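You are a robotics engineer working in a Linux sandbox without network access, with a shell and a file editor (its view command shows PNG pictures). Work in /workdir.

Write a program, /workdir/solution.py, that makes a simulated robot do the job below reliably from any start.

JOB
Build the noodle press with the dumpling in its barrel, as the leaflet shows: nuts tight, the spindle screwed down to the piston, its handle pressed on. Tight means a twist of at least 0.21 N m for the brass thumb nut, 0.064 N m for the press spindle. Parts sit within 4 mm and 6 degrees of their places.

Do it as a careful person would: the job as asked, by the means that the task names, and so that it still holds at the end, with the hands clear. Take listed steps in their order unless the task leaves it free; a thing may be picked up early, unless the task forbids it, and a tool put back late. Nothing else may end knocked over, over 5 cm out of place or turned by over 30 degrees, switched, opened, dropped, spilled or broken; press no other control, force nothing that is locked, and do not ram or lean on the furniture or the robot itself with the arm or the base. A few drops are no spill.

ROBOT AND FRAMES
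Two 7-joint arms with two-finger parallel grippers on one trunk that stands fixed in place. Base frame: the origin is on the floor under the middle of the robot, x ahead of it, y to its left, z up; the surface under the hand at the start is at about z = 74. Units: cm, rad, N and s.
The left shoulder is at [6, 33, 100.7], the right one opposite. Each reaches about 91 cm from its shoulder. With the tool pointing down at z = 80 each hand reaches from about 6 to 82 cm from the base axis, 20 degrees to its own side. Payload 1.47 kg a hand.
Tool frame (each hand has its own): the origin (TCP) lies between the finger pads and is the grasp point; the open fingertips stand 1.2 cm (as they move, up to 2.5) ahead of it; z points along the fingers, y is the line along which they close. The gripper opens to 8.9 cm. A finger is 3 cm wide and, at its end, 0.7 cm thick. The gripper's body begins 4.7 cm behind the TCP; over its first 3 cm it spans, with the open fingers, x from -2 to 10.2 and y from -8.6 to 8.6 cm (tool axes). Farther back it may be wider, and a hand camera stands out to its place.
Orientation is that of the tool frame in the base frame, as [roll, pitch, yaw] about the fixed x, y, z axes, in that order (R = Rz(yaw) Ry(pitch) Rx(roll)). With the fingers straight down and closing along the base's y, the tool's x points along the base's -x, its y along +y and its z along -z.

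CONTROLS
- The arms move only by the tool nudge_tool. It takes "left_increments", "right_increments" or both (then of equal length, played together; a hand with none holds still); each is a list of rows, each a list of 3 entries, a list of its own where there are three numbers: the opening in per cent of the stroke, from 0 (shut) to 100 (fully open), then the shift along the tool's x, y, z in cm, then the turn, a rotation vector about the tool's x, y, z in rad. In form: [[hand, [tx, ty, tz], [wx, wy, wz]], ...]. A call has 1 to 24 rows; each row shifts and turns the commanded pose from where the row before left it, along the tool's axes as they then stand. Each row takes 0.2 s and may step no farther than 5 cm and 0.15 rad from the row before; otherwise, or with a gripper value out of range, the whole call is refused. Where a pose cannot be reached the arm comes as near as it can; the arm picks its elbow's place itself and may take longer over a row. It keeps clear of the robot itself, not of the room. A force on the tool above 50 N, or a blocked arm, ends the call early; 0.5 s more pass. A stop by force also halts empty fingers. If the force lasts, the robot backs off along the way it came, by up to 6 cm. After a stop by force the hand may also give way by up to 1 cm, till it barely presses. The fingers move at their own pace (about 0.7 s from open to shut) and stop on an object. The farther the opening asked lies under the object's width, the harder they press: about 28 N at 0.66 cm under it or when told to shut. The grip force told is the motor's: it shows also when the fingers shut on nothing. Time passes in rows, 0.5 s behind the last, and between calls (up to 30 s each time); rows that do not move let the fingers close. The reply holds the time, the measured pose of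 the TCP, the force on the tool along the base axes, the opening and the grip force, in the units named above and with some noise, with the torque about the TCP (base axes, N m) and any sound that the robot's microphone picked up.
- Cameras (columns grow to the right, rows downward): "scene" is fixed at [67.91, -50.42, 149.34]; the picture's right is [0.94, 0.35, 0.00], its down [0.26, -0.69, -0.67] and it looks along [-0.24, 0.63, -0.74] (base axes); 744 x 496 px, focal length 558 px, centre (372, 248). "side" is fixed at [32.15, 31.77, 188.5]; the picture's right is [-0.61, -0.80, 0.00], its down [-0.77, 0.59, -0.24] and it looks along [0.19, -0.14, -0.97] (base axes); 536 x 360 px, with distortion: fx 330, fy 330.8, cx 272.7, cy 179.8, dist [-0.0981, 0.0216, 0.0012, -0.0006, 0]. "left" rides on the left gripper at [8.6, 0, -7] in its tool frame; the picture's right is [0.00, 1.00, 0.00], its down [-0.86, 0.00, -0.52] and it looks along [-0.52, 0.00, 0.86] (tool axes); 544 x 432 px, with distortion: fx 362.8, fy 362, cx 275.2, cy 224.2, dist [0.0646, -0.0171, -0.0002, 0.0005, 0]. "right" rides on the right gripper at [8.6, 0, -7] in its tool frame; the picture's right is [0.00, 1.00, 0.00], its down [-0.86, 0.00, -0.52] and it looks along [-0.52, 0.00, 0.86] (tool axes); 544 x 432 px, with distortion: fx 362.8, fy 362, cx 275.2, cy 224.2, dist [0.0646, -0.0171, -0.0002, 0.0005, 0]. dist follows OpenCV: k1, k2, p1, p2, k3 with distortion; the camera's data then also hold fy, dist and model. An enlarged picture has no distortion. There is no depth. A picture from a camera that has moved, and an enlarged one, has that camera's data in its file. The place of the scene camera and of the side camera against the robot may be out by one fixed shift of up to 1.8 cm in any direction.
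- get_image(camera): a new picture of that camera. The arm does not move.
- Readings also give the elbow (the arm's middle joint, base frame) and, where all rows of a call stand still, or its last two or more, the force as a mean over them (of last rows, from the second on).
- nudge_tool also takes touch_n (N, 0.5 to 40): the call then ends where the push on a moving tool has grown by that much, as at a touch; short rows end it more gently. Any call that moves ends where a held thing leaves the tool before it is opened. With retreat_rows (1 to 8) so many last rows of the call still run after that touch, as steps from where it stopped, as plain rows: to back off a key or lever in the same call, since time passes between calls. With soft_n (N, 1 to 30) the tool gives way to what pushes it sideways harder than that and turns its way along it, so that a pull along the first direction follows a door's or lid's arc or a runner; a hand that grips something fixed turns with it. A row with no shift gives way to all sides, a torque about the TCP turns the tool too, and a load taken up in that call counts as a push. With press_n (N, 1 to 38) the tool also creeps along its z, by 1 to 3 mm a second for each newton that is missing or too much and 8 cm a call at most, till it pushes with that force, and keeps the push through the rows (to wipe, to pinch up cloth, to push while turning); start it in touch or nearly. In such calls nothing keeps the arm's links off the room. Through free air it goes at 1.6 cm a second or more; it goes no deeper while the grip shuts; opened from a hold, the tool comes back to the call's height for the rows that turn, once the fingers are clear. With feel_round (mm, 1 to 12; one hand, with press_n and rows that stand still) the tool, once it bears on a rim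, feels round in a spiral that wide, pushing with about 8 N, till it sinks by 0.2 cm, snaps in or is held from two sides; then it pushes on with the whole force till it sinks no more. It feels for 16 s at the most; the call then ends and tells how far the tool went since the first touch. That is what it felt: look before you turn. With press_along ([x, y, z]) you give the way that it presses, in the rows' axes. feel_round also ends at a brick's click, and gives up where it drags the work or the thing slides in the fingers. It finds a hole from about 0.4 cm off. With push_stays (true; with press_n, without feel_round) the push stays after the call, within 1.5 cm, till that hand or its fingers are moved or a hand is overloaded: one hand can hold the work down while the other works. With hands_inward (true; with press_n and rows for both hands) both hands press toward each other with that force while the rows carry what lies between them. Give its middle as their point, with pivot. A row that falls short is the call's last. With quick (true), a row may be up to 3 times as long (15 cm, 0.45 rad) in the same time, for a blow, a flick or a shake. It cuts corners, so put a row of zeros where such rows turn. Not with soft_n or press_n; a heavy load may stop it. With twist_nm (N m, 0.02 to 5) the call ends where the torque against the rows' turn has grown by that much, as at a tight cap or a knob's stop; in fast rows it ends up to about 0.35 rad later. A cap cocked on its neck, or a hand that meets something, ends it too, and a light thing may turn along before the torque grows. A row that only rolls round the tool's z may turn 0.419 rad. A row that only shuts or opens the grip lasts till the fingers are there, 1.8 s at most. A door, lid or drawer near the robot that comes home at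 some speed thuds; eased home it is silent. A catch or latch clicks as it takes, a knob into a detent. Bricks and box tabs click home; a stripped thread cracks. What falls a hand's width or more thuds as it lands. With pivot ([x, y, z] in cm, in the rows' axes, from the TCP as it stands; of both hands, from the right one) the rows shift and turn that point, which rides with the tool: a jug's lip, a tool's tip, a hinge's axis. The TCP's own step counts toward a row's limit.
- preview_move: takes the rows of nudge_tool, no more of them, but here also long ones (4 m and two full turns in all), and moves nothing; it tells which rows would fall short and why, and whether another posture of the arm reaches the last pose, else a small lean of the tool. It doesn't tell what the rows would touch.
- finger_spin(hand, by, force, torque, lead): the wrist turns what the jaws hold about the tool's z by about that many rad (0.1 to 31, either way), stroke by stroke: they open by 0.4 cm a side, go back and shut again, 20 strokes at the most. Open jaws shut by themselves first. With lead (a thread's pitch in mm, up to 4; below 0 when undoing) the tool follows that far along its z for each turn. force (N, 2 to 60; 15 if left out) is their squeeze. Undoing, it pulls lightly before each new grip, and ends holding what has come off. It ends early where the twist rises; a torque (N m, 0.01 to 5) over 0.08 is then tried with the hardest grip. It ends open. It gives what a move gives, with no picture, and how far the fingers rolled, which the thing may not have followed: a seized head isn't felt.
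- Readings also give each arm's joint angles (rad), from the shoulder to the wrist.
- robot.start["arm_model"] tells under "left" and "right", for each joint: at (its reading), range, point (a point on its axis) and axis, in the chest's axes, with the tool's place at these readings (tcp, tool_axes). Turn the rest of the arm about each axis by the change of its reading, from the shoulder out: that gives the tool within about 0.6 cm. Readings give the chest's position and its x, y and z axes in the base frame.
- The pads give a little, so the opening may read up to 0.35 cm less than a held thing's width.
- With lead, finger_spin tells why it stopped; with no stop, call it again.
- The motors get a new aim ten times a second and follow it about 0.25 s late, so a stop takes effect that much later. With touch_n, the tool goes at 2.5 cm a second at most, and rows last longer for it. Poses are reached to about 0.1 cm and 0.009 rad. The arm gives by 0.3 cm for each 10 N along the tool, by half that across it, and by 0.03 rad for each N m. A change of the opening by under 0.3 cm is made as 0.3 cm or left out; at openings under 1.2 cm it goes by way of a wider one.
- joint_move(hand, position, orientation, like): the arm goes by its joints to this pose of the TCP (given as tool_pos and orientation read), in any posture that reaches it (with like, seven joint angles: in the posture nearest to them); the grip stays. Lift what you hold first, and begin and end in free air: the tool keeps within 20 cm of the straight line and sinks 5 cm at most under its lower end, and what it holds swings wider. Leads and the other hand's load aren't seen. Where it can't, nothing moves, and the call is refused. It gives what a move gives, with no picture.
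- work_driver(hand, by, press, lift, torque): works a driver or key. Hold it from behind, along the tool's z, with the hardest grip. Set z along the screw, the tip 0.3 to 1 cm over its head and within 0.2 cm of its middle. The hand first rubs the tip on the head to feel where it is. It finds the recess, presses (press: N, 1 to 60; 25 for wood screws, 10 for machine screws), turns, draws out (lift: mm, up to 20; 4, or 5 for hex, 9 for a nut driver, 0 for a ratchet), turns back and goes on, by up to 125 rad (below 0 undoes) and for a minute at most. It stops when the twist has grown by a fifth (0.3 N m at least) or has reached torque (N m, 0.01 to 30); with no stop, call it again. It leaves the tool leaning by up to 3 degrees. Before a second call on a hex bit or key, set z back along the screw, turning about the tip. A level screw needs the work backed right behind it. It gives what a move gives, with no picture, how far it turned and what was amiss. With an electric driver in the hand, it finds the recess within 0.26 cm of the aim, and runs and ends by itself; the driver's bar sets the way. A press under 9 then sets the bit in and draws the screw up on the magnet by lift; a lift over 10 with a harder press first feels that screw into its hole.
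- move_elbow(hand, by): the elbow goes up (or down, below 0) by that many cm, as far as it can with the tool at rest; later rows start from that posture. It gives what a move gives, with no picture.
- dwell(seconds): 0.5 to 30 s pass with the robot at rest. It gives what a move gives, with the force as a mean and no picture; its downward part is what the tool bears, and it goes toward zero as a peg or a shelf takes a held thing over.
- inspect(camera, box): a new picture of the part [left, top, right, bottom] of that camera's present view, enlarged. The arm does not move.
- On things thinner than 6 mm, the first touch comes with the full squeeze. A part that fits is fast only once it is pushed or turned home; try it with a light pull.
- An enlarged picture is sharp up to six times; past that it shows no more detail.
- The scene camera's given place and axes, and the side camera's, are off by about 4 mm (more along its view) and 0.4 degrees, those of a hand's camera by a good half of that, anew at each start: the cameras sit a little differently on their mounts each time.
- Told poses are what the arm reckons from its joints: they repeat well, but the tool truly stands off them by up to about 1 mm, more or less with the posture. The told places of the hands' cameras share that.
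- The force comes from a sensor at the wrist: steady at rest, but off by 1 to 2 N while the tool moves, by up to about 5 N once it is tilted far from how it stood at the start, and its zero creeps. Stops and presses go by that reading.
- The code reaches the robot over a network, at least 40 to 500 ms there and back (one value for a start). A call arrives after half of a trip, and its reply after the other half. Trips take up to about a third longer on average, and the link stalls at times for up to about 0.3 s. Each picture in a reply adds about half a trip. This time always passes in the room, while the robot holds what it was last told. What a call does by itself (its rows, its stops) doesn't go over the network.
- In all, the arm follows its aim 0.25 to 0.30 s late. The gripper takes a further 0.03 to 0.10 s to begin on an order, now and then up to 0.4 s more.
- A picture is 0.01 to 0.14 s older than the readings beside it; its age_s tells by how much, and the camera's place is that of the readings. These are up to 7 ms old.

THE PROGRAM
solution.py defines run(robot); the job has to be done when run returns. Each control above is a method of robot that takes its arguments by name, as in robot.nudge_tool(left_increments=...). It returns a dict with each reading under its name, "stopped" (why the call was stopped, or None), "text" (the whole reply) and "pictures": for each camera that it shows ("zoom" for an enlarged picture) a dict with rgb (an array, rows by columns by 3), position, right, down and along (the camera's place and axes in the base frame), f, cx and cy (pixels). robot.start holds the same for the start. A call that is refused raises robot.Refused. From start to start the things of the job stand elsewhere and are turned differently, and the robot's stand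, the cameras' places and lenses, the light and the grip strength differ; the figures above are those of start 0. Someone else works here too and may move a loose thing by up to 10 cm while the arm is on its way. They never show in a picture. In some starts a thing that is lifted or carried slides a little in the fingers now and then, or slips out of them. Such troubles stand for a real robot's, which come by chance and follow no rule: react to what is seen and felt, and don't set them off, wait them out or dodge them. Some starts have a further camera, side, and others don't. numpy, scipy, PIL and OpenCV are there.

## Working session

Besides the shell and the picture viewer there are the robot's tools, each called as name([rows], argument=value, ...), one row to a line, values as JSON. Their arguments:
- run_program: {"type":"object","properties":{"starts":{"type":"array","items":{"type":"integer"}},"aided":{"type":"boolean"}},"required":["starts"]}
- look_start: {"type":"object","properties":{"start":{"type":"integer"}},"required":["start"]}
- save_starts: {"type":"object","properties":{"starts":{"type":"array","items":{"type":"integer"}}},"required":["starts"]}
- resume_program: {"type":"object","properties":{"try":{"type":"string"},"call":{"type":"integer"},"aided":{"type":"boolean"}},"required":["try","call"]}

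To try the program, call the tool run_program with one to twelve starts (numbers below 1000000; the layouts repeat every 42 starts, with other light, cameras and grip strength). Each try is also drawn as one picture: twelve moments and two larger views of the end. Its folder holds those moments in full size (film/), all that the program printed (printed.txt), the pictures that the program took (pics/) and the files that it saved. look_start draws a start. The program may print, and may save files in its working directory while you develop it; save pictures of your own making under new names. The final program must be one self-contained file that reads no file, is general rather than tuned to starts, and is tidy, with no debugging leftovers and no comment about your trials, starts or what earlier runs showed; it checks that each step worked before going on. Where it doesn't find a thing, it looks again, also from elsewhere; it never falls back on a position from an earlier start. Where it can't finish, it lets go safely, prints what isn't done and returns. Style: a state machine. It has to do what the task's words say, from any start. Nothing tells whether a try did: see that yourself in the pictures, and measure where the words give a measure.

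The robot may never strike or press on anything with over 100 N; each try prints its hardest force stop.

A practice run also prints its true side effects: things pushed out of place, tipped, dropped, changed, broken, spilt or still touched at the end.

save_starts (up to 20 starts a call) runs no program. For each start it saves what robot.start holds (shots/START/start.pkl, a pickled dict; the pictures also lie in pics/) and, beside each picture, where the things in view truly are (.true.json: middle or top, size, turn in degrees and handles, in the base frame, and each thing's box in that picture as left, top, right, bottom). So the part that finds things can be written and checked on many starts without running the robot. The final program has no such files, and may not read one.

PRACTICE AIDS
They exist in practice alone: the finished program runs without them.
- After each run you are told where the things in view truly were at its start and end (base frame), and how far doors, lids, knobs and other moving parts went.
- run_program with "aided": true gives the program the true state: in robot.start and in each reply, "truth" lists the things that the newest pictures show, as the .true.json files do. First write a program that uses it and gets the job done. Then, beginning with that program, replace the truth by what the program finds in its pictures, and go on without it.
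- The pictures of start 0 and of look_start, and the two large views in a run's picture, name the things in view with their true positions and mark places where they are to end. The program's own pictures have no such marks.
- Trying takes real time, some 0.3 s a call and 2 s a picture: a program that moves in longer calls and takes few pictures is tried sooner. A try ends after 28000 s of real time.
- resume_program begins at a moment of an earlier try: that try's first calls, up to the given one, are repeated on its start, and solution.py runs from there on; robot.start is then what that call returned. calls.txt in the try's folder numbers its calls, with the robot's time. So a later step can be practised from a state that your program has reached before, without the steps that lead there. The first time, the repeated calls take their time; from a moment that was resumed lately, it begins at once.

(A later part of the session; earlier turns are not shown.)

```bash
cd /workdir; sed -n 1,420p src/f_job.py
```

```text
# ----------------------------------------------------------------------------- the job

MOUNT_PLAY = np.array([0.3, 0.3, 0.3, 0.006, 0.006, 0.006])
PATIENCE = 7    # troubles with one part before the job is given up
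NEAR = [Pose(), *(Pose(polar(0.16, k * math.pi / 3)) for k in (0, 2, 4, 1, 3, 5))]  # where a part is tried first
WIDE = [Pose(polar(0.32, k * math.pi / 5)) for k in range(10)]                      # and then
WIGGLE = [*np.linspace(0.03, 0.18, 6), *np.linspace(0.15, -0.18, 12), *[-0.14] * 4]  # turns that let a square peg in


class State(enum.Enum):
    SURVEY = enum.auto()        # find the trays and all parts
    CHOOSE = enum.auto()        # pick the next part, the hand and the grasp
    REACH = enum.auto()         # bring the hand up to the part
    GRASP = enum.auto()         # take it and lift it
    PUT_DOWN = enum.auto()      # stand it on a tray, to be taken anew
    ALIGN = enum.auto()         # carry it to the press and line it up
    SEAT = enum.auto()          # lower it into its place
    RELEASE = enum.auto()       # let go and draw back
    CHECK = enum.auto()         # see that it sits where it should
    SCREW = enum.auto()         # turn it tight
    PRESS = enum.auto()         # press it on from above
    RECOVER = enum.auto()       # get clear after trouble
    SEARCH = enum.auto()        # find a part that is not where it was
    FIND_PRESS = enum.auto()    # find the press where it has been moved
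    GAUGE = enum.auto()         # feel how far a long part has slid in the fingers
    FINISH = enum.auto()
    GIVE_UP = enum.auto()
    END = enum.auto()


class Job:
    """The state machine: each state is the method of its name, which returns the next state."""

    def __init__(self, robot):
        self.link = Link(robot)
        self.arms = [Arm(self.link, hand) for hand in ("right", "left")]
        self.arm = None         # the one at work; the other is parked
        self.scene = Scene()
        self.todo = [step for step in LEAFLET for _ in range(step.count)]
        self.part = self.plan = None
        self.origin = None      # where the held part was taken
        self.failed = []        # the plans that ran into trouble with this part, once for each trouble

    @property
    def step(self):
        return self.todo[0]

    def run(self, state=State.SURVEY):
        while state is not State.END:
            try:
                state = self.enter(state)
            except Trouble as trouble:
                print(f"{self.step.kind if self.todo else 'at the end'}: {trouble}")
                self.failed.append(self.plan)
                if state in (State.FINISH, State.GIVE_UP):
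                    state = State.END
                elif state is State.SURVEY or len(self.failed) > PATIENCE + 1:
                    state = State.GIVE_UP
                else:
                    state = State.RECOVER

    def enter(self, state):
        return getattr(self, state.name.lower())()

    # ------------------------------------------------------------------ moving and looking

    def park(self, arm):
        if norm(arm.pose.p - arm.parking.p) > 2:
            arm.move(*route(arm, arm.parking, self.scene))

    def travel(self, arm, goal, **options):
        """Moves a hand to goal round everything, with the other one out of the way."""
        if arm is not self.arm:
            if self.arm:
                self.park(self.arm)
            self.arm = arm
        if abs(arm.reading("joint angles")[2]) > 0.9 and not arm.load and norm(goal.p - arm.pose.p) > 15:
            self.park(arm)
            arm.unwind()
        arm.move(*route(arm, goal, self.scene), **options)

    def look_from(self, arm, tool):
        """The views from a tool pose: one, or none if there is no such pose or no way to it."""
        with contextlib.suppress(NoWay):
            if tool:
                self.travel(arm, tool)
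                return [arm.look()]
        return []

    def look_round(self, arm, target, stations):
        """Views of target from (turn, lean, distance) stations, or from this side of those out of reach."""
        views, points = [], self.scene.obstacles(arm.load)
        for turn, lean, distance in stations:
            tools = (arm.viewpoint(target, turn, lean, distance), arm.viewpoint(target, turn / 2, 40, distance))
            usable = (tool for tool in tools if arm.slack([tool])[0] > 0 and room(arm, points, tool) > SAFE)
            views += self.look_from(arm, next(usable, None))
        return views

    def see_press(self, views, step=0.2, count=5):
        """Corrects the press's pose as this hand sees it; tells whether it is where it was.

        The dish has play in its seat, so it tells nothing and is only taken along.
        """
        scene = self.scene
        foot, before = scene.press[0], scene.press[0].pose
        seen = follow_sliding(views, [body for body in scene.press if body.kind != "dish"], step, count, scene.bodies)
        for dish in scene.built("dish"):
            dish.pose = foot.pose @ before.inverse() @ dish.pose
        return seen > LIKELY and norm(foot.pose.p - before.p) < 0.6

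    # ------------------------------------------------------------------------------ survey

    def survey(self):
        views = {arm: [arm.last_view] for arm in self.arms}
        for arm in self.arms:
            arm.unwind()
        for arm, y in zip(self.arms + self.arms[1:], (-20, 20, 58)):
            views[arm] += self.look_round(arm, np.array([52, y, TRAY]), [(0, 22, 44)])
        rounds = [[(95, 0, 45), (-95, 0, 45), (0, 30, 40)], [(50, 15, 41), (-50, 15, 41), (140, 0, 45)]]
        for stations in rounds:
            trays = find_trays(sum(views.values(), []), (54, 18), (40, 76))
            for arm in self.arms if trays else ():
                tray = min(trays, key=lambda tray: abs(tray.pose.p[1] - 40 * arm.side))
                views[arm] += self.look_round(arm, tray.pose(TRAY * UP), stations)
            self.take_stock(views)
            if not self.missing():
                return State.CHOOSE
        raise Trouble("not found: " + ", ".join(self.missing()))

    def surveyor(self, point):
        """The arm on whose side of the trays' middle a point lies; the left one has the foot, too."""
        return self.arms[int(point[1] > np.mean([tray.pose.p[1] for tray in self.scene.trays]) - 9)]

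    def missing(self):
        found = [body.kind for body in self.scene.bodies]
        return [kind for kind, count in [("foot", 1)] + [(step.kind, step.count) for step in LEAFLET]
                if found.count(kind) < count]

    def take_stock(self, views):
        """Finds the trays and the parts in both hands' views, and corrects the cameras' poses by them."""
        scene, every = self.scene, sum(views.values(), [])
        scene.loose, scene.press, scene.holders = [], [], []
        for kinds, reach in ((("foot", "dish", "plate", "cup", "barrel", "dumpling", "piston", "yoke", "nut"), 0.7),
                             (("leg", "sleeve", "spindle", "handle"), 0.3)):
            scene.trays = find_trays(every, (54, 18), (40, 76))
            if not scene.trays:
                return
            found = [each for kind in kinds for each in self.candidates(every, kind)]
            for score, body in sorted(found, key=first, reverse=True):
                if score > FAINT and body.kind in self.missing() and scene.is_free(body, 0.15):
                    (scene.press if body.kind == "foot" else scene.loose).append(body)
            for arm in self.arms:
                own = [Group([body], [0.5, 0.5, 0, 0, 0, 0.05 * bool(body.shape.period)])
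                       for body in scene.bodies if self.surveyor(body.pose.p) is arm]
                arm.mount = fit(views[arm], own, reach, scene.bodies, MOUNT_PLAY)
        for body in scene.press:
            body.pose = upright(body.pose.p, wrap(body.pose.yaw, THIRD))
        scene.holders = [Body(STANDS[body.kind], upright([*body.pose.p[:2], TRAY]))
                         for body in scene.loose if body.kind in STANDS]

    def candidates(self, views, kind):
        """Places where the views show a part standing: the foot on the table, the others on the trays."""
        def floor(places):
            depth, tray = self.scene.depth(places), TRAY + 0.1 * (kind in IN_HOLDERS)
            return np.where(depth < -5, TABLE, np.nan) if kind == "foot" else np.where(depth > 1, tray, np.nan)

        most = 2 if kind == "foot" else 4 + STEPS[kind].count
        found = search(views, kind, Pose(), (54, 18), (34, 70), floor, most, self.scene.bodies)
        for _, body in found if kind in IN_HOLDERS else ():
            body.pose = upright(body.pose.p, max(self.scene.trays, key=lambda tray: tray.depth(body.pose.p)).pose.yaw)
        return found

    # --------------------------------------------------------------------- fetching a part

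    def choose(self):
        if not self.todo:
            return State.FINISH
        if self.part not in self.scene.loose:
            self.part = min((body for body in self.scene.loose if body.kind == self.step.kind),
                            key=lambda body: norm(body.pose.p - self.scene.press[0].pose.p))
        planner = plan_righting if self.part.is_toppled else plan_for
        self.plan = planner(self.arms, self.step, self.part, self.scene, list(filter(None, self.failed)))
        return State.REACH

    def reach(self):
        arm, part, scene = self.plan.arm, self.part, self.scene
        arm.grip(self.step.opening)
        for height, step in ((3, 0.3), (0, 0.15)):
            self.travel(arm, self.plan.take.near(part.pose) + height * UP)
            seen = follow_sliding([arm.look()], [part], step, 4, scene.loose + scene.press)
            if seen <= (FAINT if part.kind in IN_HOLDERS or part.is_toppled else CLEAR):
                raise Trouble("it is not where it was")
        return State.GRASP

    def come_in(self, grasp):
        """Brings the open fingers round the part, feeling for anything in their way."""
        arm, near, goal = self.arm, grasp.near(self.part.pose), self.part.pose @ grasp.pose
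        arm.follow([near, *arm.between(near, goal, 0.5)], touch_n=7)
        if norm(arm.pose.p - goal.p) > 0.3:
            raise Trouble("the fingers met something on their way in")

    def is_held(self):
        """Whether the part is between the fingers: by the feel, or by sight if it is too soft for that."""
        arm, step = self.arm, self.step
        if abs(arm.width - step.width) > 0.3 + 0.15 * step.width:
            return False
        return arm.reading("gripper_force") > 0.55 or step.kind == "dumpling" and is_pale([arm.look()], self.part)

    def check_hold(self):
        if not self.is_held():
            raise Trouble("it is not in the fingers")

    def grasp(self):
        arm, self.origin = self.arm, self.part.pose
        self.come_in(self.plan.take)
        if self.step.squeeze:   # the fingers stop beside a soft part first, so as not to hit it at speed
            arm.grip(self.step.width + 0.25)
        arm.grip(self.step.squeeze)
        self.check_hold()
        arm.take(self.part)
        arm.hold.p[1] = self.plan.take.pose.inverse().p[1]
        arm.move(arm.pose + 3.5 * UP, step=0.8)
        self.check_hold()
        return State.PUT_DOWN if self.plan.spot else State.ALIGN

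    def see_load(self):
        """Takes a view, and corrects the held part's pose by it: it may have slid down or along the pads."""
        self.check_hold()
        arm, view = self.arm, self.arm.look()
        if self.step.kind == "dumpling":    # squeezed, it no longer has its drawn shape
            return view
        along = polar(1, heading(arm.pose.R[:, 1]) + math.pi / 2)
        slides = [Pose(shift * along) for shift in np.arange(-1.6, 1.7, 0.2)]
        slides += [Pose(-shift * UP) for shift in np.arange(0.2, self.step.overlap, 0.15) if not self.step.probes]
        if self.step.kind == "leg" and self.plan in self.failed:    # meeting something may have tilted it
            pads = arm.pose @ Pose((fingertip(self.step.width) - 1.5) * UP)
            slides += [pads @ Pose(R=rot([0, tilt, 0])) @ pads.inverse() for tilt in np.arange(-0.2, 0.2, 0.015)]
        play = [0.2, 0.1, 0.1, 0.03, 0.02, 0.003] if self.step.kind == "dish" else [0.2, 0.05, 0.03, 0.003, 0.02, 0.003]
        before = arm.load.pose.R
        track([view], [arm.load], arm.pose, play, slides, 0.2, 0.1, self.scene.press)
        if self.step.kind == "leg" and norm(rotvec(before.T @ arm.load.pose.R)) < 0.022:
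            arm.load.pose = Pose(arm.load.pose.p, before)   # seen from above, so small a tilt is unsure
        arm.take(arm.load)
        return view

    def put_down(self):
        arm, part, spot = self.arm, self.part, self.plan.spot
        self.travel(arm, self.plan.tool(spot) + 4.5 * UP)
        self.see_load()
        arm.move(self.plan.tool(spot) + 3.1 * UP)
        arm.creep(-3.6 * UP, 5, 0.15)
        self.let_go()
        if not part.is_toppled:
            part.pose = upright(part.pose.p, part.pose.yaw)
        part.pose = part.pose + (spot(part.shape.skin)[:, 2].min() - part.skin[:, 2].min()) * UP
        self.failed.append(None)
        return State.CHOOSE if len(self.failed) <= PATIENCE else State.GIVE_UP

    def let_go(self):
        """Opens the fingers and draws them back along their axis."""
        arm = self.arm
        arm.load, arm.asked = None, self.step.opening
        arm.nudge([(STILL, STILL)] * 2 + [(-self.step.back / 4 * UP, STILL)] * 4)

    # ---------------------------------------------------------------------- building it in

    def gap(self):
        """How far the part is above its place."""
        return self.part.pose.p[2] - self.scene.place(self.step).p[2]

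    def hover(self, height, aside=Pose()):
        """The tool pose that holds the part that far above where it meets its guide."""
        return self.plan.tool(self.scene.place(self.step) @ aside) + (self.step.entry + height) * UP

    def lower(self, gap, touch, pace):
        """Lowers the held part to that gap, or until it meets that force."""
        if self.gap() > gap:
            self.arm.creep((gap - self.gap()) * UP, touch, pace)
        self.check_hold()

    def see_place(self, view):
        """Corrects the poses of the press and of the part's guides; tells whether the press is there."""
        if not self.see_press([view]):
            return False
        guides, frame = self.scene.guides(self.step), upright(self.scene.press[0].pose.p)
        if guides[0].kind != "foot":
            fit([view], [Group(guides, [0.05, 0.05, 0, 0, 0, 0.002], frame)], 0.25, self.scene.bodies)
        return True

    def align(self):
        arm, scene, hover = self.arm, self.scene, self.hover(3.5 + self.step.sag)
        shifts = sorted(itertools.product((0, -3), (0, 3, -3, 6, -6), (0, 3)), key=norm)
        tools = [hover + (hover.R @ [x, y, 0] * [1, 1, 0] + z * UP) for x, y, z in shifts]
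        self.travel(arm, lookout(arm, tools, scene.aims(self.step), scene) or hover)
        if not self.see_place(self.see_load()):
            return State.FIND_PRESS
        self.travel(arm, self.hover(0.9), step=0.4, touch_n=7)
        view = self.see_load()
        if visible(scene.aims(self.step), view, scene.bodies).mean() > 0.2 and not self.see_place(view):
            raise Trouble("the press does not show")
        return State.SEAT

    def has_entered(self):
        return self.gap() < self.step.entry - min(self.step.entry, 0.9) / 2

    def feel_way(self, asides):
        """Tries the held part at poses beside its place until it goes in; tells whether it did."""
        arm, points = self.arm, self.scene.obstacles(self.part)
        for aside in asides:
            over = self.hover(1.1, aside)
            lifted = arm.pose + (over.p[2] - arm.pose.p[2]) * UP
            if abs(aside.yaw) > 0.1 and (clearance(points, over, arm.width) < 0.5 or arm.slack([over])[0] < 0):
                continue
            if not arm.follow([lifted, *arm.between(lifted, over), self.hover(0.5, aside)], touch_n=7):
                self.lower(max(self.step.entry - 0.9, 0) - 0.1, 5, 0.1)
                if self.step.kind == "leg" and not self.has_entered():
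                    poses = [arm.swung(angle) for angle in WIGGLE]
                    arm.press_down(2.5, list(itertools.compress(poses, arm.slack(poses) > -0.1)))
            self.check_hold()
            if self.has_entered():
                return True
        return False

    def seat(self):
        step, asides = self.step, NEAR + WIDE
        if step.kind in ("plate", "yoke"):
            asides = NEAR + [upright(yaw=-0.02), upright(yaw=0.02)] + WIDE
        elif step.kind == "leg" and self.failed.count(self.plan) % 2:   # its square peg may be turned
            asides = [aside @ upright(yaw=turn) for aside in NEAR[:4] for turn in (0.39, 0.78, -0.78, -0.39)]
        self.link.heard.clear()
        if not self.feel_way(asides):
            raise Trouble("it does not go in")
        for _ in range(3):
            if self.gap() > 1:
                self.lower(0.7, 10, 0.5)
        for depth, push in [(0.6 + push / 30, push) for push in step.pushes] or [(0, 4)]:
            self.lower(-depth, push, 0.1)
            if self.gap() < 0.25:
                break
        if not -0.45 < self.gap() < min(max(step.entry - 0.9, 0.45), 3.7):
            raise Trouble("it does not come to rest in its place")
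        if step.kind == "leg":
            self.free_peg()
        return State.RELEASE

    def free_peg(self):
        """Turns a leg's square peg to one end of its play and back to the middle, where it does not bind."""
        self.arm.follow([self.arm.swung(angle) + -0.2 * UP for angle in (0, 0.1, 0.1, 0.043, 0.043, 0.043)])

    def release(self):
        scene, part = self.scene, self.part
        self.let_go()
        part.pose = scene.place(self.step)
        if part.kind == "dumpling":
            part.pose.p[2] = scene.built("barrel")[0].pose.p[2]
        scene.loose.remove(part)
        scene.press.append(part)
        return State.CHECK

    def inspect_press(self, aims):
        """Views of the press from where the hand sees the most of some points."""
        arm, stations = self.arm, itertools.product((24, 32), (0, 15, 30, -15), (0, 40, -40, 80, -80, 120, -120))
        tools = [arm.viewpoint(aims.mean(0), turn, lean, distance) for distance, lean, turn in stations]
        tools.sort(key=lambda tool: norm(tool.p - arm.pose.p) + 10 * abs(arm.turn(tool) - arm.turn(arm.pose)))
        return self.look_from(arm, lookout(arm, tools, aims, self.scene)) or [arm.look()]

    def is_snapped(self):
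        return self.part.kind == "handle" and "snap" in self.link.heard

    def is_in_place(self, body, views):
        """Whether the views show a part upright in its place; a leg that they miss gets a second look."""
        found, others = Body(body.kind, body.pose), [other for other in self.scene.bodies if other is not body]
        if body.kind == "leg":
            seen = follow_leaning(views, found, others) or follow_leaning(
                self.look_round(self.arm, body.middle, [(50, 0, 38), (-50, 0, 38)]), found, others)
            return seen > 0 and found.pose.tilt < 0.04
        fit(views, [Group([found], [0.3, 0.3, 0.3, 0.04, 0.04, 0])], 0.5, others)
        if max(likeness([view], [found], others) or 0 for view in views) < LIKELY:
            return False
        if body.kind == "dumpling":
            return is_pale(views[1:], found, in_brass=True)
        off = found.middle - body.middle
        return self.is_snapped() or (norm(off[:2]) < 0.39 and abs(off[2]) < 0.55 and found.pose.tilt < 0.09)

    def check(self):
        part, scene, legs = self.part, self.scene, self.scene.built("leg")
        crown = part.skin[part.shape.skin[:, 2] > part.shape.height - 0.1] + 0.1 * UP
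        views = [self.arm.look(), *self.inspect_press(np.r_[crown, *[[leg.top + UP] * 4 for leg in legs]])]
        if not self.see_press(views):
            return State.FIND_PRESS
        for body in legs[::-1] if part.kind == "leg" else [part]:
            if not self.is_in_place(body, views):
                self.part = body
                scene.press.remove(body)
                scene.loose.append(body)
                raise Trouble("it is not in its place")
        if self.step.thread:
            return State.SCREW
        return State.PRESS if part.kind == "handle" and not self.is_snapped() else self.done()

    def done(self):
        self.todo.pop(0)
        self.failed = []
        return State.CHOOSE

    # ------------------------------------------------------------------------ making it fast

    def screw(self):
        part, step, thread = self.part, self.step, self.step.thread
        seat, home = self.scene.press[0].pose.p[2] + np.array([step.seat, thread.home])
        start = part.pose + (seat - part.pose.p[2]) * UP
        arm, run = plan_strokes(self.arms, step, start, self.scene.obstacles(part))
        arm.grip(step.opening)
        self.travel(arm, run[0].near(part.pose))
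        if not self.see_press([arm.look()]):
            return State.FIND_PRESS
        self.come_in(run[0])
        turned, seated, tight = 0.0, False, False
```

```bash
cd /workdir; sed -n 420,640p src/f_job.py; cat src/d_arm.py
```

```text
        turned, seated, tight = 0.0, False, False
        while not tight:
            if turned > 70:
                raise Trouble("it does not get tight")
            idle = arm.reading("ft_torque")[2]
            arm.grip(0)
            self.check_hold()
            before = arm.turn(arm.pose)
            if seated:
                seated, tight = False, self.withstands(idle + thread.tight + 0.07)
            else:   # pads that slide over a seated part's knurl do not always stop the stroke
                stopped = self.stroke(run, part.pose.p[2] - home < 1.2 * thread.pitch)
                seated = stopped or arm.reading("ft_torque")[2] > idle + 0.06 or part.pose.p[2] <= home
            angle = before - arm.turn(arm.pose)
            turned += angle
            part.pose.p[2] = max(home, part.pose.p[2] - angle * thread.pitch / (2 * math.pi))
            if not tight:
                arm.grip(step.opening)
                self.swing_back(run)
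        if part.pose.p[2] - home > 0.4 * (seat - home):
            raise Trouble("it jams before it is down")
        self.let_go()
        part.pose.p[2] = home
        return self.done()

    def stroke(self, run, slowly):
        """Turns the held part clockwise as far as the wrist goes; tells whether the twist stopped it."""
        arm, thread, span = self.arm, self.step.thread, rad(15) * (len(run) - 1)
        sink, twist = -(0.1 + span * thread.pitch / (4 * math.pi)) * UP, thread.tight + 0.13
        if run[0].lean:
            poses = [self.part.pose @ grasp.pose + sink for grasp in run]
            return arm.follow([pose for a, b in zip([arm.pose, *poses], poses) for pose in arm.between(a, b)],
                              twist_nm=twist)
        count = math.ceil(span / (0.13 if slowly else 0.3))
        arm.nudge([(sink @ arm.pose.R, STILL)])
        return arm.nudge([(STILL, span / count * UP)] * count, twist_nm=twist)

    def withstands(self, twist):
        """Turns the held part on by small steps; tells whether the twist, read at rest, gets that high."""
        arm, axis = self.arm, upright(self.part.pose.p)
        step = arm.pose.inverse() @ axis @ upright(yaw=-0.1) @ axis.inverse() @ arm.pose
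        for _ in range(9):
            arm.nudge([(step.p, rotvec(step.R))])
            if arm.reading("ft_torque")[2] >= twist:
                return True
        return False

    def swing_back(self, run):
        """Brings the open fingers back to the start of a stroke."""
        arm, poses = self.arm, [self.part.pose @ grasp.pose for grasp in reversed(run)]
        if run[0].lean:
            arm.move(*[pose for pose in poses[:-1] if arm.turn(pose) > arm.turn(arm.pose)], poses[-1])
        else:
            angle = arm.turn(poses[-1]) - arm.turn(arm.pose)
            count = max(1, math.ceil(angle / 0.4))
            arm.nudge([(STILL, -angle / count * UP)] * count)
            arm.follow([poses[-1]])

    def press(self):
        """Presses on the handle's hub with the shut fingers until it snaps on."""
        arm, tools = self.arm, [self.part.pose @ grasp.pose for grasp in grasps(self.step, (0, 10, -10, 20, -20))]
        tools = [Pose(self.part.top + 1.5 * UP - fingertip(0) * tool.R[:, 2], tool.R) for tool in tools]
        arm.grip(0)
        self.travel(arm, next((tool for tool, slack in zip(tools, arm.slack(tools)) if slack > 0), tools[0]))
        if arm.creep(-2.3 * UP, 6, 0.1):
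            for force in (22, 30, 38):
                if not self.is_snapped():
                    arm.press_down(force, [arm.pose] * 12)
        arm.move(arm.pose + 4 * UP)
        arm.grip(self.step.opening)
        if not self.is_snapped():
            raise Trouble("it does not snap on")
        return State.CHECK

    # ----------------------------------------------------------------------------- trouble

    def recover(self):
        arm, part, step, scene = self.arm, self.part, self.step, self.scene
        over = arm.load and norm((part.pose.p - scene.place(step).p)[:2]) < 1.5
        if arm.load and self.is_held():
            if over and self.gap() < step.entry + 3:
                arm.move(arm.pose + (step.entry + 3.5 - self.gap()) * UP, step=0.8)
            if len(self.failed) > PATIENCE:
                return State.GIVE_UP
            if not step.probes and self.failed.count(self.plan) > 1:
                self.plan = Plan(arm, self.plan.take, self.plan.take, self.origin)
            return State.PUT_DOWN if self.plan.spot else State.GAUGE if step.probes and over else State.ALIGN
        if over:
            return State.RELEASE
        if arm.load:
            arm.load, part.pose = None, upright([*part.pose.p[:2], TRAY], part.pose.yaw)
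        if clearance(scene.obstacles(), arm.pose, arm.width) < SAFE:
            self.let_go()
        if len(self.failed) > PATIENCE:
            return State.GIVE_UP
        return State.CHECK if part in scene.press else State.SEARCH

    def search(self):
        """Looks closely at one hint after another, until the lost part shows clearly."""
        best = (LIKELY, None)
        for spot in self.hints():
            best = max([best, *self.sightings(self.look_closely(spot), spot, 3)], key=first)
            if best[0] > CLEAR:
                break
        if not best[1]:
            raise Trouble("it is nowhere to be seen")
        self.part.pose = best[1].pose
        return State.CHOOSE

    def searcher(self, spot):
        """The arm that is nearest to a spot, with its fingers out of the picture."""
        arm = min(self.arms, key=lambda arm: norm(spot - arm.shoulder))
        arm.grip(STROKE)
        return arm

    def hints(self):
        """Spots where the lost part may be: round where it was last, then round the trays and the press."""
        part, scene, tried = self.part, self.scene, []
        for pose, span in [(part.pose, 16), *((each.pose, 26) for each in scene.trays + scene.press[:1])]:
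            centre = np.array([*pose.p[:2], TRAY])
            views = self.look_round(self.searcher(centre), centre, [(70, 10, 42), (-70, 10, 42), (0, 30, 40)])
            found = sorted(self.sightings(views, centre, span), key=first, reverse=True)
            spots = [body.middle for score, body in found if score > FAINT]
            if part.kind == "nut":
                spots[:0] = brassy_spots(views, centre, span, [body for body in scene.bodies if body is not part])
            fresh = (spot for spot in spots if all(norm(spot - other) > 2.5 for other in tried))
            for spot in itertools.islice(fresh, 3):
                tried.append(spot)
                yield spot

    def look_closely(self, spot):
        """Views of a spot from two sides, from as near as the part's size and the things round it allow."""
        arm, shape, views = self.searcher(spot), self.part.shape, []
        near, aims = 15 + max(2 * shape.radius, shape.height), spot + [polar(1, angle, 0.5) for angle in range(6)]
        for side in (1, -1):
            stations = itertools.product((0, 6, 14), (0, 15, 30, -15), (50, 20, 90, 130))
            tools = [arm.viewpoint(spot, side * turn, lean, near + more) for more, lean, turn in stations]
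            views += self.look_from(arm, lookout(arm, tools, aims, self.scene))
        return views

    def sightings(self, views, centre, span):
        """Where the lost part may be round centre, standing, lying, propped up or stuck: (likeness, body)."""
        part, scene, found = self.part, self.scene, []
        scene.loose.remove(part)
        for rest in (upright(yaw=part.pose.yaw), *(part.shape.resting(rad(tilt)) for tilt in self.step.falls)):
            for flat, body in search(views, part.kind, rest, centre, (span, span), scene.floor, 5, scene.bodies):
                askew = Body(part.kind, body.pose)
                propped = follow_leaning(views, askew, scene.bodies) and follow_leaning(views, askew, scene.bodies)
                doubt = 0.05 * body.is_toppled + (propped > flat) * np.clip(scene.sunk(askew) - 0.1, 0, 0.2)
                score, body = max((flat, body), (propped - 0.05, askew), key=first)
                if scene.is_free(body, -0.5 if score > 0.6 else -0.1):
                    found.append((score - doubt, body))
        stuck = Body(part.kind, part.pose)
        if (score := follow_leaning(views, stuck, scene.bodies)) > CLEAR:
            found.append((score, stuck))
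        scene.loose.append(part)
        return found

    def find_press(self):
        scene = self.scene
        views = self.look_round(self.arm, scene.press[0].pose.p, [(0, 20, 48), (60, 10, 48), (-60, 10, 48)])
        for step, count in ((0.8, 15), (0.4, 3)):
            self.see_press(views, step, count)
        raise Trouble("the press has been moved" if self.see_press(views) else "the press is nowhere to be seen")

    def gauge(self):
        arm, step, place = self.arm, self.step, self.scene.place(self.step)
        arm.hold = self.plan.take.pose.inverse()
        points, spots = self.scene.obstacles(arm.load), [place @ Pose(probe) for probe in step.probes]
        spot = max(spots, key=lambda spot: clearance(points, self.plan.tool(spot), arm.width))
        self.travel(arm, self.plan.tool(spot) + (step.entry + 3.5) * UP)
        if not arm.creep(-(step.entry + 4) * UP, 5, 0.12):
            raise Trouble("its lower end meets nothing")
        self.check_hold()
        arm.load.pose = arm.load.pose + (spot.p[2] - arm.load.pose.p[2]) * UP
        arm.take(arm.load)
        arm.move(arm.pose + (step.entry + 3.5) * UP)
        return State.ALIGN

    # ----------------------------------------------------------------------------- the end

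    def finish(self):
        print("The noodle press is built.")
        for arm in self.arms:
            self.park(arm)
        return State.END

    def give_up(self):
        print("Not done:", ", ".join(step.kind for step in self.todo))
        arm = self.arm
        if arm and arm.load:
            with contextlib.suppress(Trouble):
                self.travel(arm, self.origin @ arm.hold.inverse() + 4.5 * UP)
            arm.creep((TABLE - 0.5 - arm.load.pose.p[2]) * UP, 5, 0.2)
            self.let_go()
        for arm in self.arms:
            self.park(arm)
        return State.END


def run(robot):
    Job(robot).run()


# -------------------------------------------------------------------------------- arms

STROKE = 8.89   # the fingers' widest opening
STILL = [0.0, 0.0, 0.0]


class Trouble(Exception):
    """Something did not go as planned."""


class NoWay(Trouble):
    """A hand cannot get to a pose without coming too near to something."""


class Link:
    """The robot, its latest readings and the sounds that it has heard."""

    def __init__(self, robot):
        self.robot, self.reply, self.heard = robot, robot.start, set()

    def call(self, control, **arguments):
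        try:
            reply = getattr(self.robot, control)(**arguments)
        except self.robot.Refused as refusal:
            raise Trouble(f"{control} was refused: {refusal}") from refusal
        for sounds in re.findall(r"heard: (.*)", reply["text"]):
            self.heard.update(re.findall(r"\w+", sounds))
        self.reply = {**self.reply, "stopped": None, **reply}
        return self.reply


class Arm:
    """One arm with its hand, its camera and the part that it holds."""

    def __init__(self, link, hand):
        self.link, self.hand, self.side = link, hand, 1 if hand == "left" else -1
        start = link.robot.start
        chest, model = Pose(start["chest position"], np.array(start["chest axes"]).T), start["arm_model"][hand]
        self.zero, self.pivots = np.array(model["at"]), chest(model["point"])
        self.axes = np.array(model["axis"]) @ chest.R.T / norm(model["axis"], axis=1, keepdims=True)
        self.tool = chest @ Pose(model["tcp"], np.array(model["tool_axes"]).T)
        self.shoulder = self.pivots[0]
        self.parking = Pose([*(self.shoulder + polar(46, self.side * 0.6))[:2], 110], tool_axes(self.side * 0.6))
        self.mount = np.zeros(6)    # the correction of the camera's pose
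        self.asked = STROKE
        self.load = None            # the held Body
        self.hold = None            # and its pose in the tool frame
        self.last_view = self.view()

    def reading(self, name):
        return self.link.reply[f"{self.hand}_{name}"]

    @property
    def pose(self):
        return Pose(self.reading("tool_pos"), Rotation.from_euler("xyz", self.reading("orientation")).as_matrix())

    @property
    def width(self):
        return self.reading("width")

    def azimuth(self, point):
        return heading(point - self.shoulder)

    def turn(self, pose):
        """The side that the camera is on, from straight away from the shoulder."""
        return wrap(Pose(R=pose.R * [1, -1, -1]).yaw - self.azimuth(pose.p))

    def joints(self, poses):
        """Joint angles with the elbow up for tool poses; not a number where there are none."""
        p, R = np.array([pose.p for pose in poses]), np.array([pose.R for pose in poses])
        q = np.array([[-self.side * self.azimuth(pose.p), 0.2, 0, 1.8, 0, 1.2, self.side * self.turn(pose)]
                      for pose in poses])
        for _ in range(16):
            turned, shift, lines = np.tile(np.eye(3), (len(q), 1, 1)), np.zeros((len(q), 3)), []
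            for pivot, axis, angles in zip(self.pivots, self.axes, (q - self.zero).T):
                pivot, axis = turned @ pivot + shift, turned @ axis
                spin = rot(axis * angles[:, None])
                turned, shift = spin @ turned, np.einsum("nij,nj->ni", spin, shift - pivot) + pivot
                lines.append((pivot, axis))
            reached = turned @ self.tool.p + shift
            error = np.c_[(p - reached) / 30, rotvec(R @ (turned @ self.tool.R).transpose(0, 2, 1))]
            solved = norm(error, axis=1) < 0.004
            if solved.all():
                break
            rates = np.stack([np.c_[np.cross(axis, reached - pivot) / 30, axis] for pivot, axis in lines], 1)
            rates[:, 2] = 0
            change = np.linalg.solve(rates @ rates.transpose(0, 2, 1) + 3e-4 * np.eye(7), rates @ error[..., None])
            q += change[..., 0] / np.maximum(1, np.abs(change).max(1) / 0.4)
        return np.where(solved[:, None], q, np.nan)

    def slack(self, poses):
        """How far the joints stay from awkward angles at tool poses; below zero where they do not."""
        q = self.joints(poses).T
        return np.nan_to_num(np.min([q[3] - 0.62, 1.5 - np.abs(q[4]), q[5] - 0.2, 2.75 - np.abs(q[6])], 0), nan=-1)

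    def between(self, a, b, step=4.0):
        """Poses from a to b, a row apart, turning the way round that the wrist can."""
        yaw = self.turn(b) - self.turn(a) + wrap(self.azimuth(b.p) - self.azimuth(a.p))
        rest = rotvec(a.R.T @ rot(-yaw * UP) @ b.R)
        count = max(1, math.ceil(max(norm(b.p - a.p) / step, (abs(yaw) + norm(rest)) / 0.14)))
        return [Pose(a.p + t * (b.p - a.p), rot(t * yaw * UP) @ a.R @ rot(t * rest))
                for t in np.arange(1, count + 1) / count]

    def call(self, control, **arguments):
        """Works a control, keeps track of the load, and tells whether the call was cut short."""
        reply = self.link.call(control, **arguments)
        if self.load:
            self.load.pose = self.pose @ self.hold
        return bool(reply["stopped"])

    def nudge(self, steps, **options):
        """Plays (shift, turn) steps; tells whether they were cut short."""
        rows = [[100 * self.asked / STROKE, list(map(float, shift)), list(map(float, turn))] for shift, turn in steps]
        return any(self.call("nudge_tool", **{f"{self.hand}_increments": rows[k:k + 24]}, **options)
                   for k in range(0, len(rows), 24))

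    def follow(self, poses, **options):
        steps = [a.inverse() @ b for a, b in zip([self.pose, *poses], poses)]
        return self.nudge([(step.p, rotvec(step.R)) for step in steps], **options)

    def move(self, *goals, step=4.0, **options):
        """Goes through the goals in straight lines, and makes sure that it got there."""
        stops = [self.pose, *goals]
        stopped = self.follow([pose for a, b in zip(stops, goals) for pose in self.between(a, b, step)], **options)
        for _ in range(2):
            miss = self.pose.inverse() @ goals[-1]
            if norm(miss.p) < 0.25 and norm(rotvec(miss.R)) < 0.02:
                return
            if stopped or norm(miss.p) > 4:
                break
            stopped = self.follow(self.between(self.pose, goals[-1], 1.0))
        if stopped or norm(miss.p) > 1:
            raise Trouble(f"the {self.hand} hand fell short: {self.link.reply['stopped']}")

    def creep(self, shift, touch, step):
        """Shifts the hand until it meets a force; tells whether it did."""
        return self.follow(self.between(self.pose, self.pose + shift, step), touch_n=touch)

    def press_down(self, force, poses):
        """Keeps pushing downward with a force while it goes through some poses."""
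        self.follow(poses, press_n=force, press_along=(-UP @ self.pose.R).tolist())

    def swung(self, angle):
        """The tool pose that turns the load by an angle where it stands."""
        axis = upright(self.load.pose.p)
        return axis @ upright(yaw=angle) @ axis.inverse() @ self.pose

    def grip(self, width):
        self.asked = min(max(float(width), 0.0), STROKE)
        self.nudge([(STILL, STILL)])

    def take(self, body):
        self.load, self.hold = body, self.pose.inverse() @ body.pose

    def unwind(self):
        """Goes to the parking place by the joints, which brings the elbow up."""
        self.move(self.pose + max(0, self.parking.p[2] - self.pose.p[2]) * UP)
        self.call("joint_move", hand=self.hand, position=self.parking.p.tolist(),
                  orientation=Rotation.from_matrix(self.parking.R).as_euler("xyz").tolist(),
                  like=self.joints([self.parking])[0].tolist())

    def view(self):
        """The view in the latest reply."""
        return View(self.link.reply["pictures"][self.hand], self.pose, self.width, self.mount)

    def look(self):
        self.call("get_image", camera=self.hand)
        self.last_view = self.view()
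        return self.last_view

    def viewpoint(self, target, turn, lean, distance):
        """The tool pose from which the camera looks at target."""
        R = tool_axes(self.azimuth(target) + rad(turn), rad(lean))
        return Pose(target - R @ (CAMERA + distance * SIGHT), R)
```

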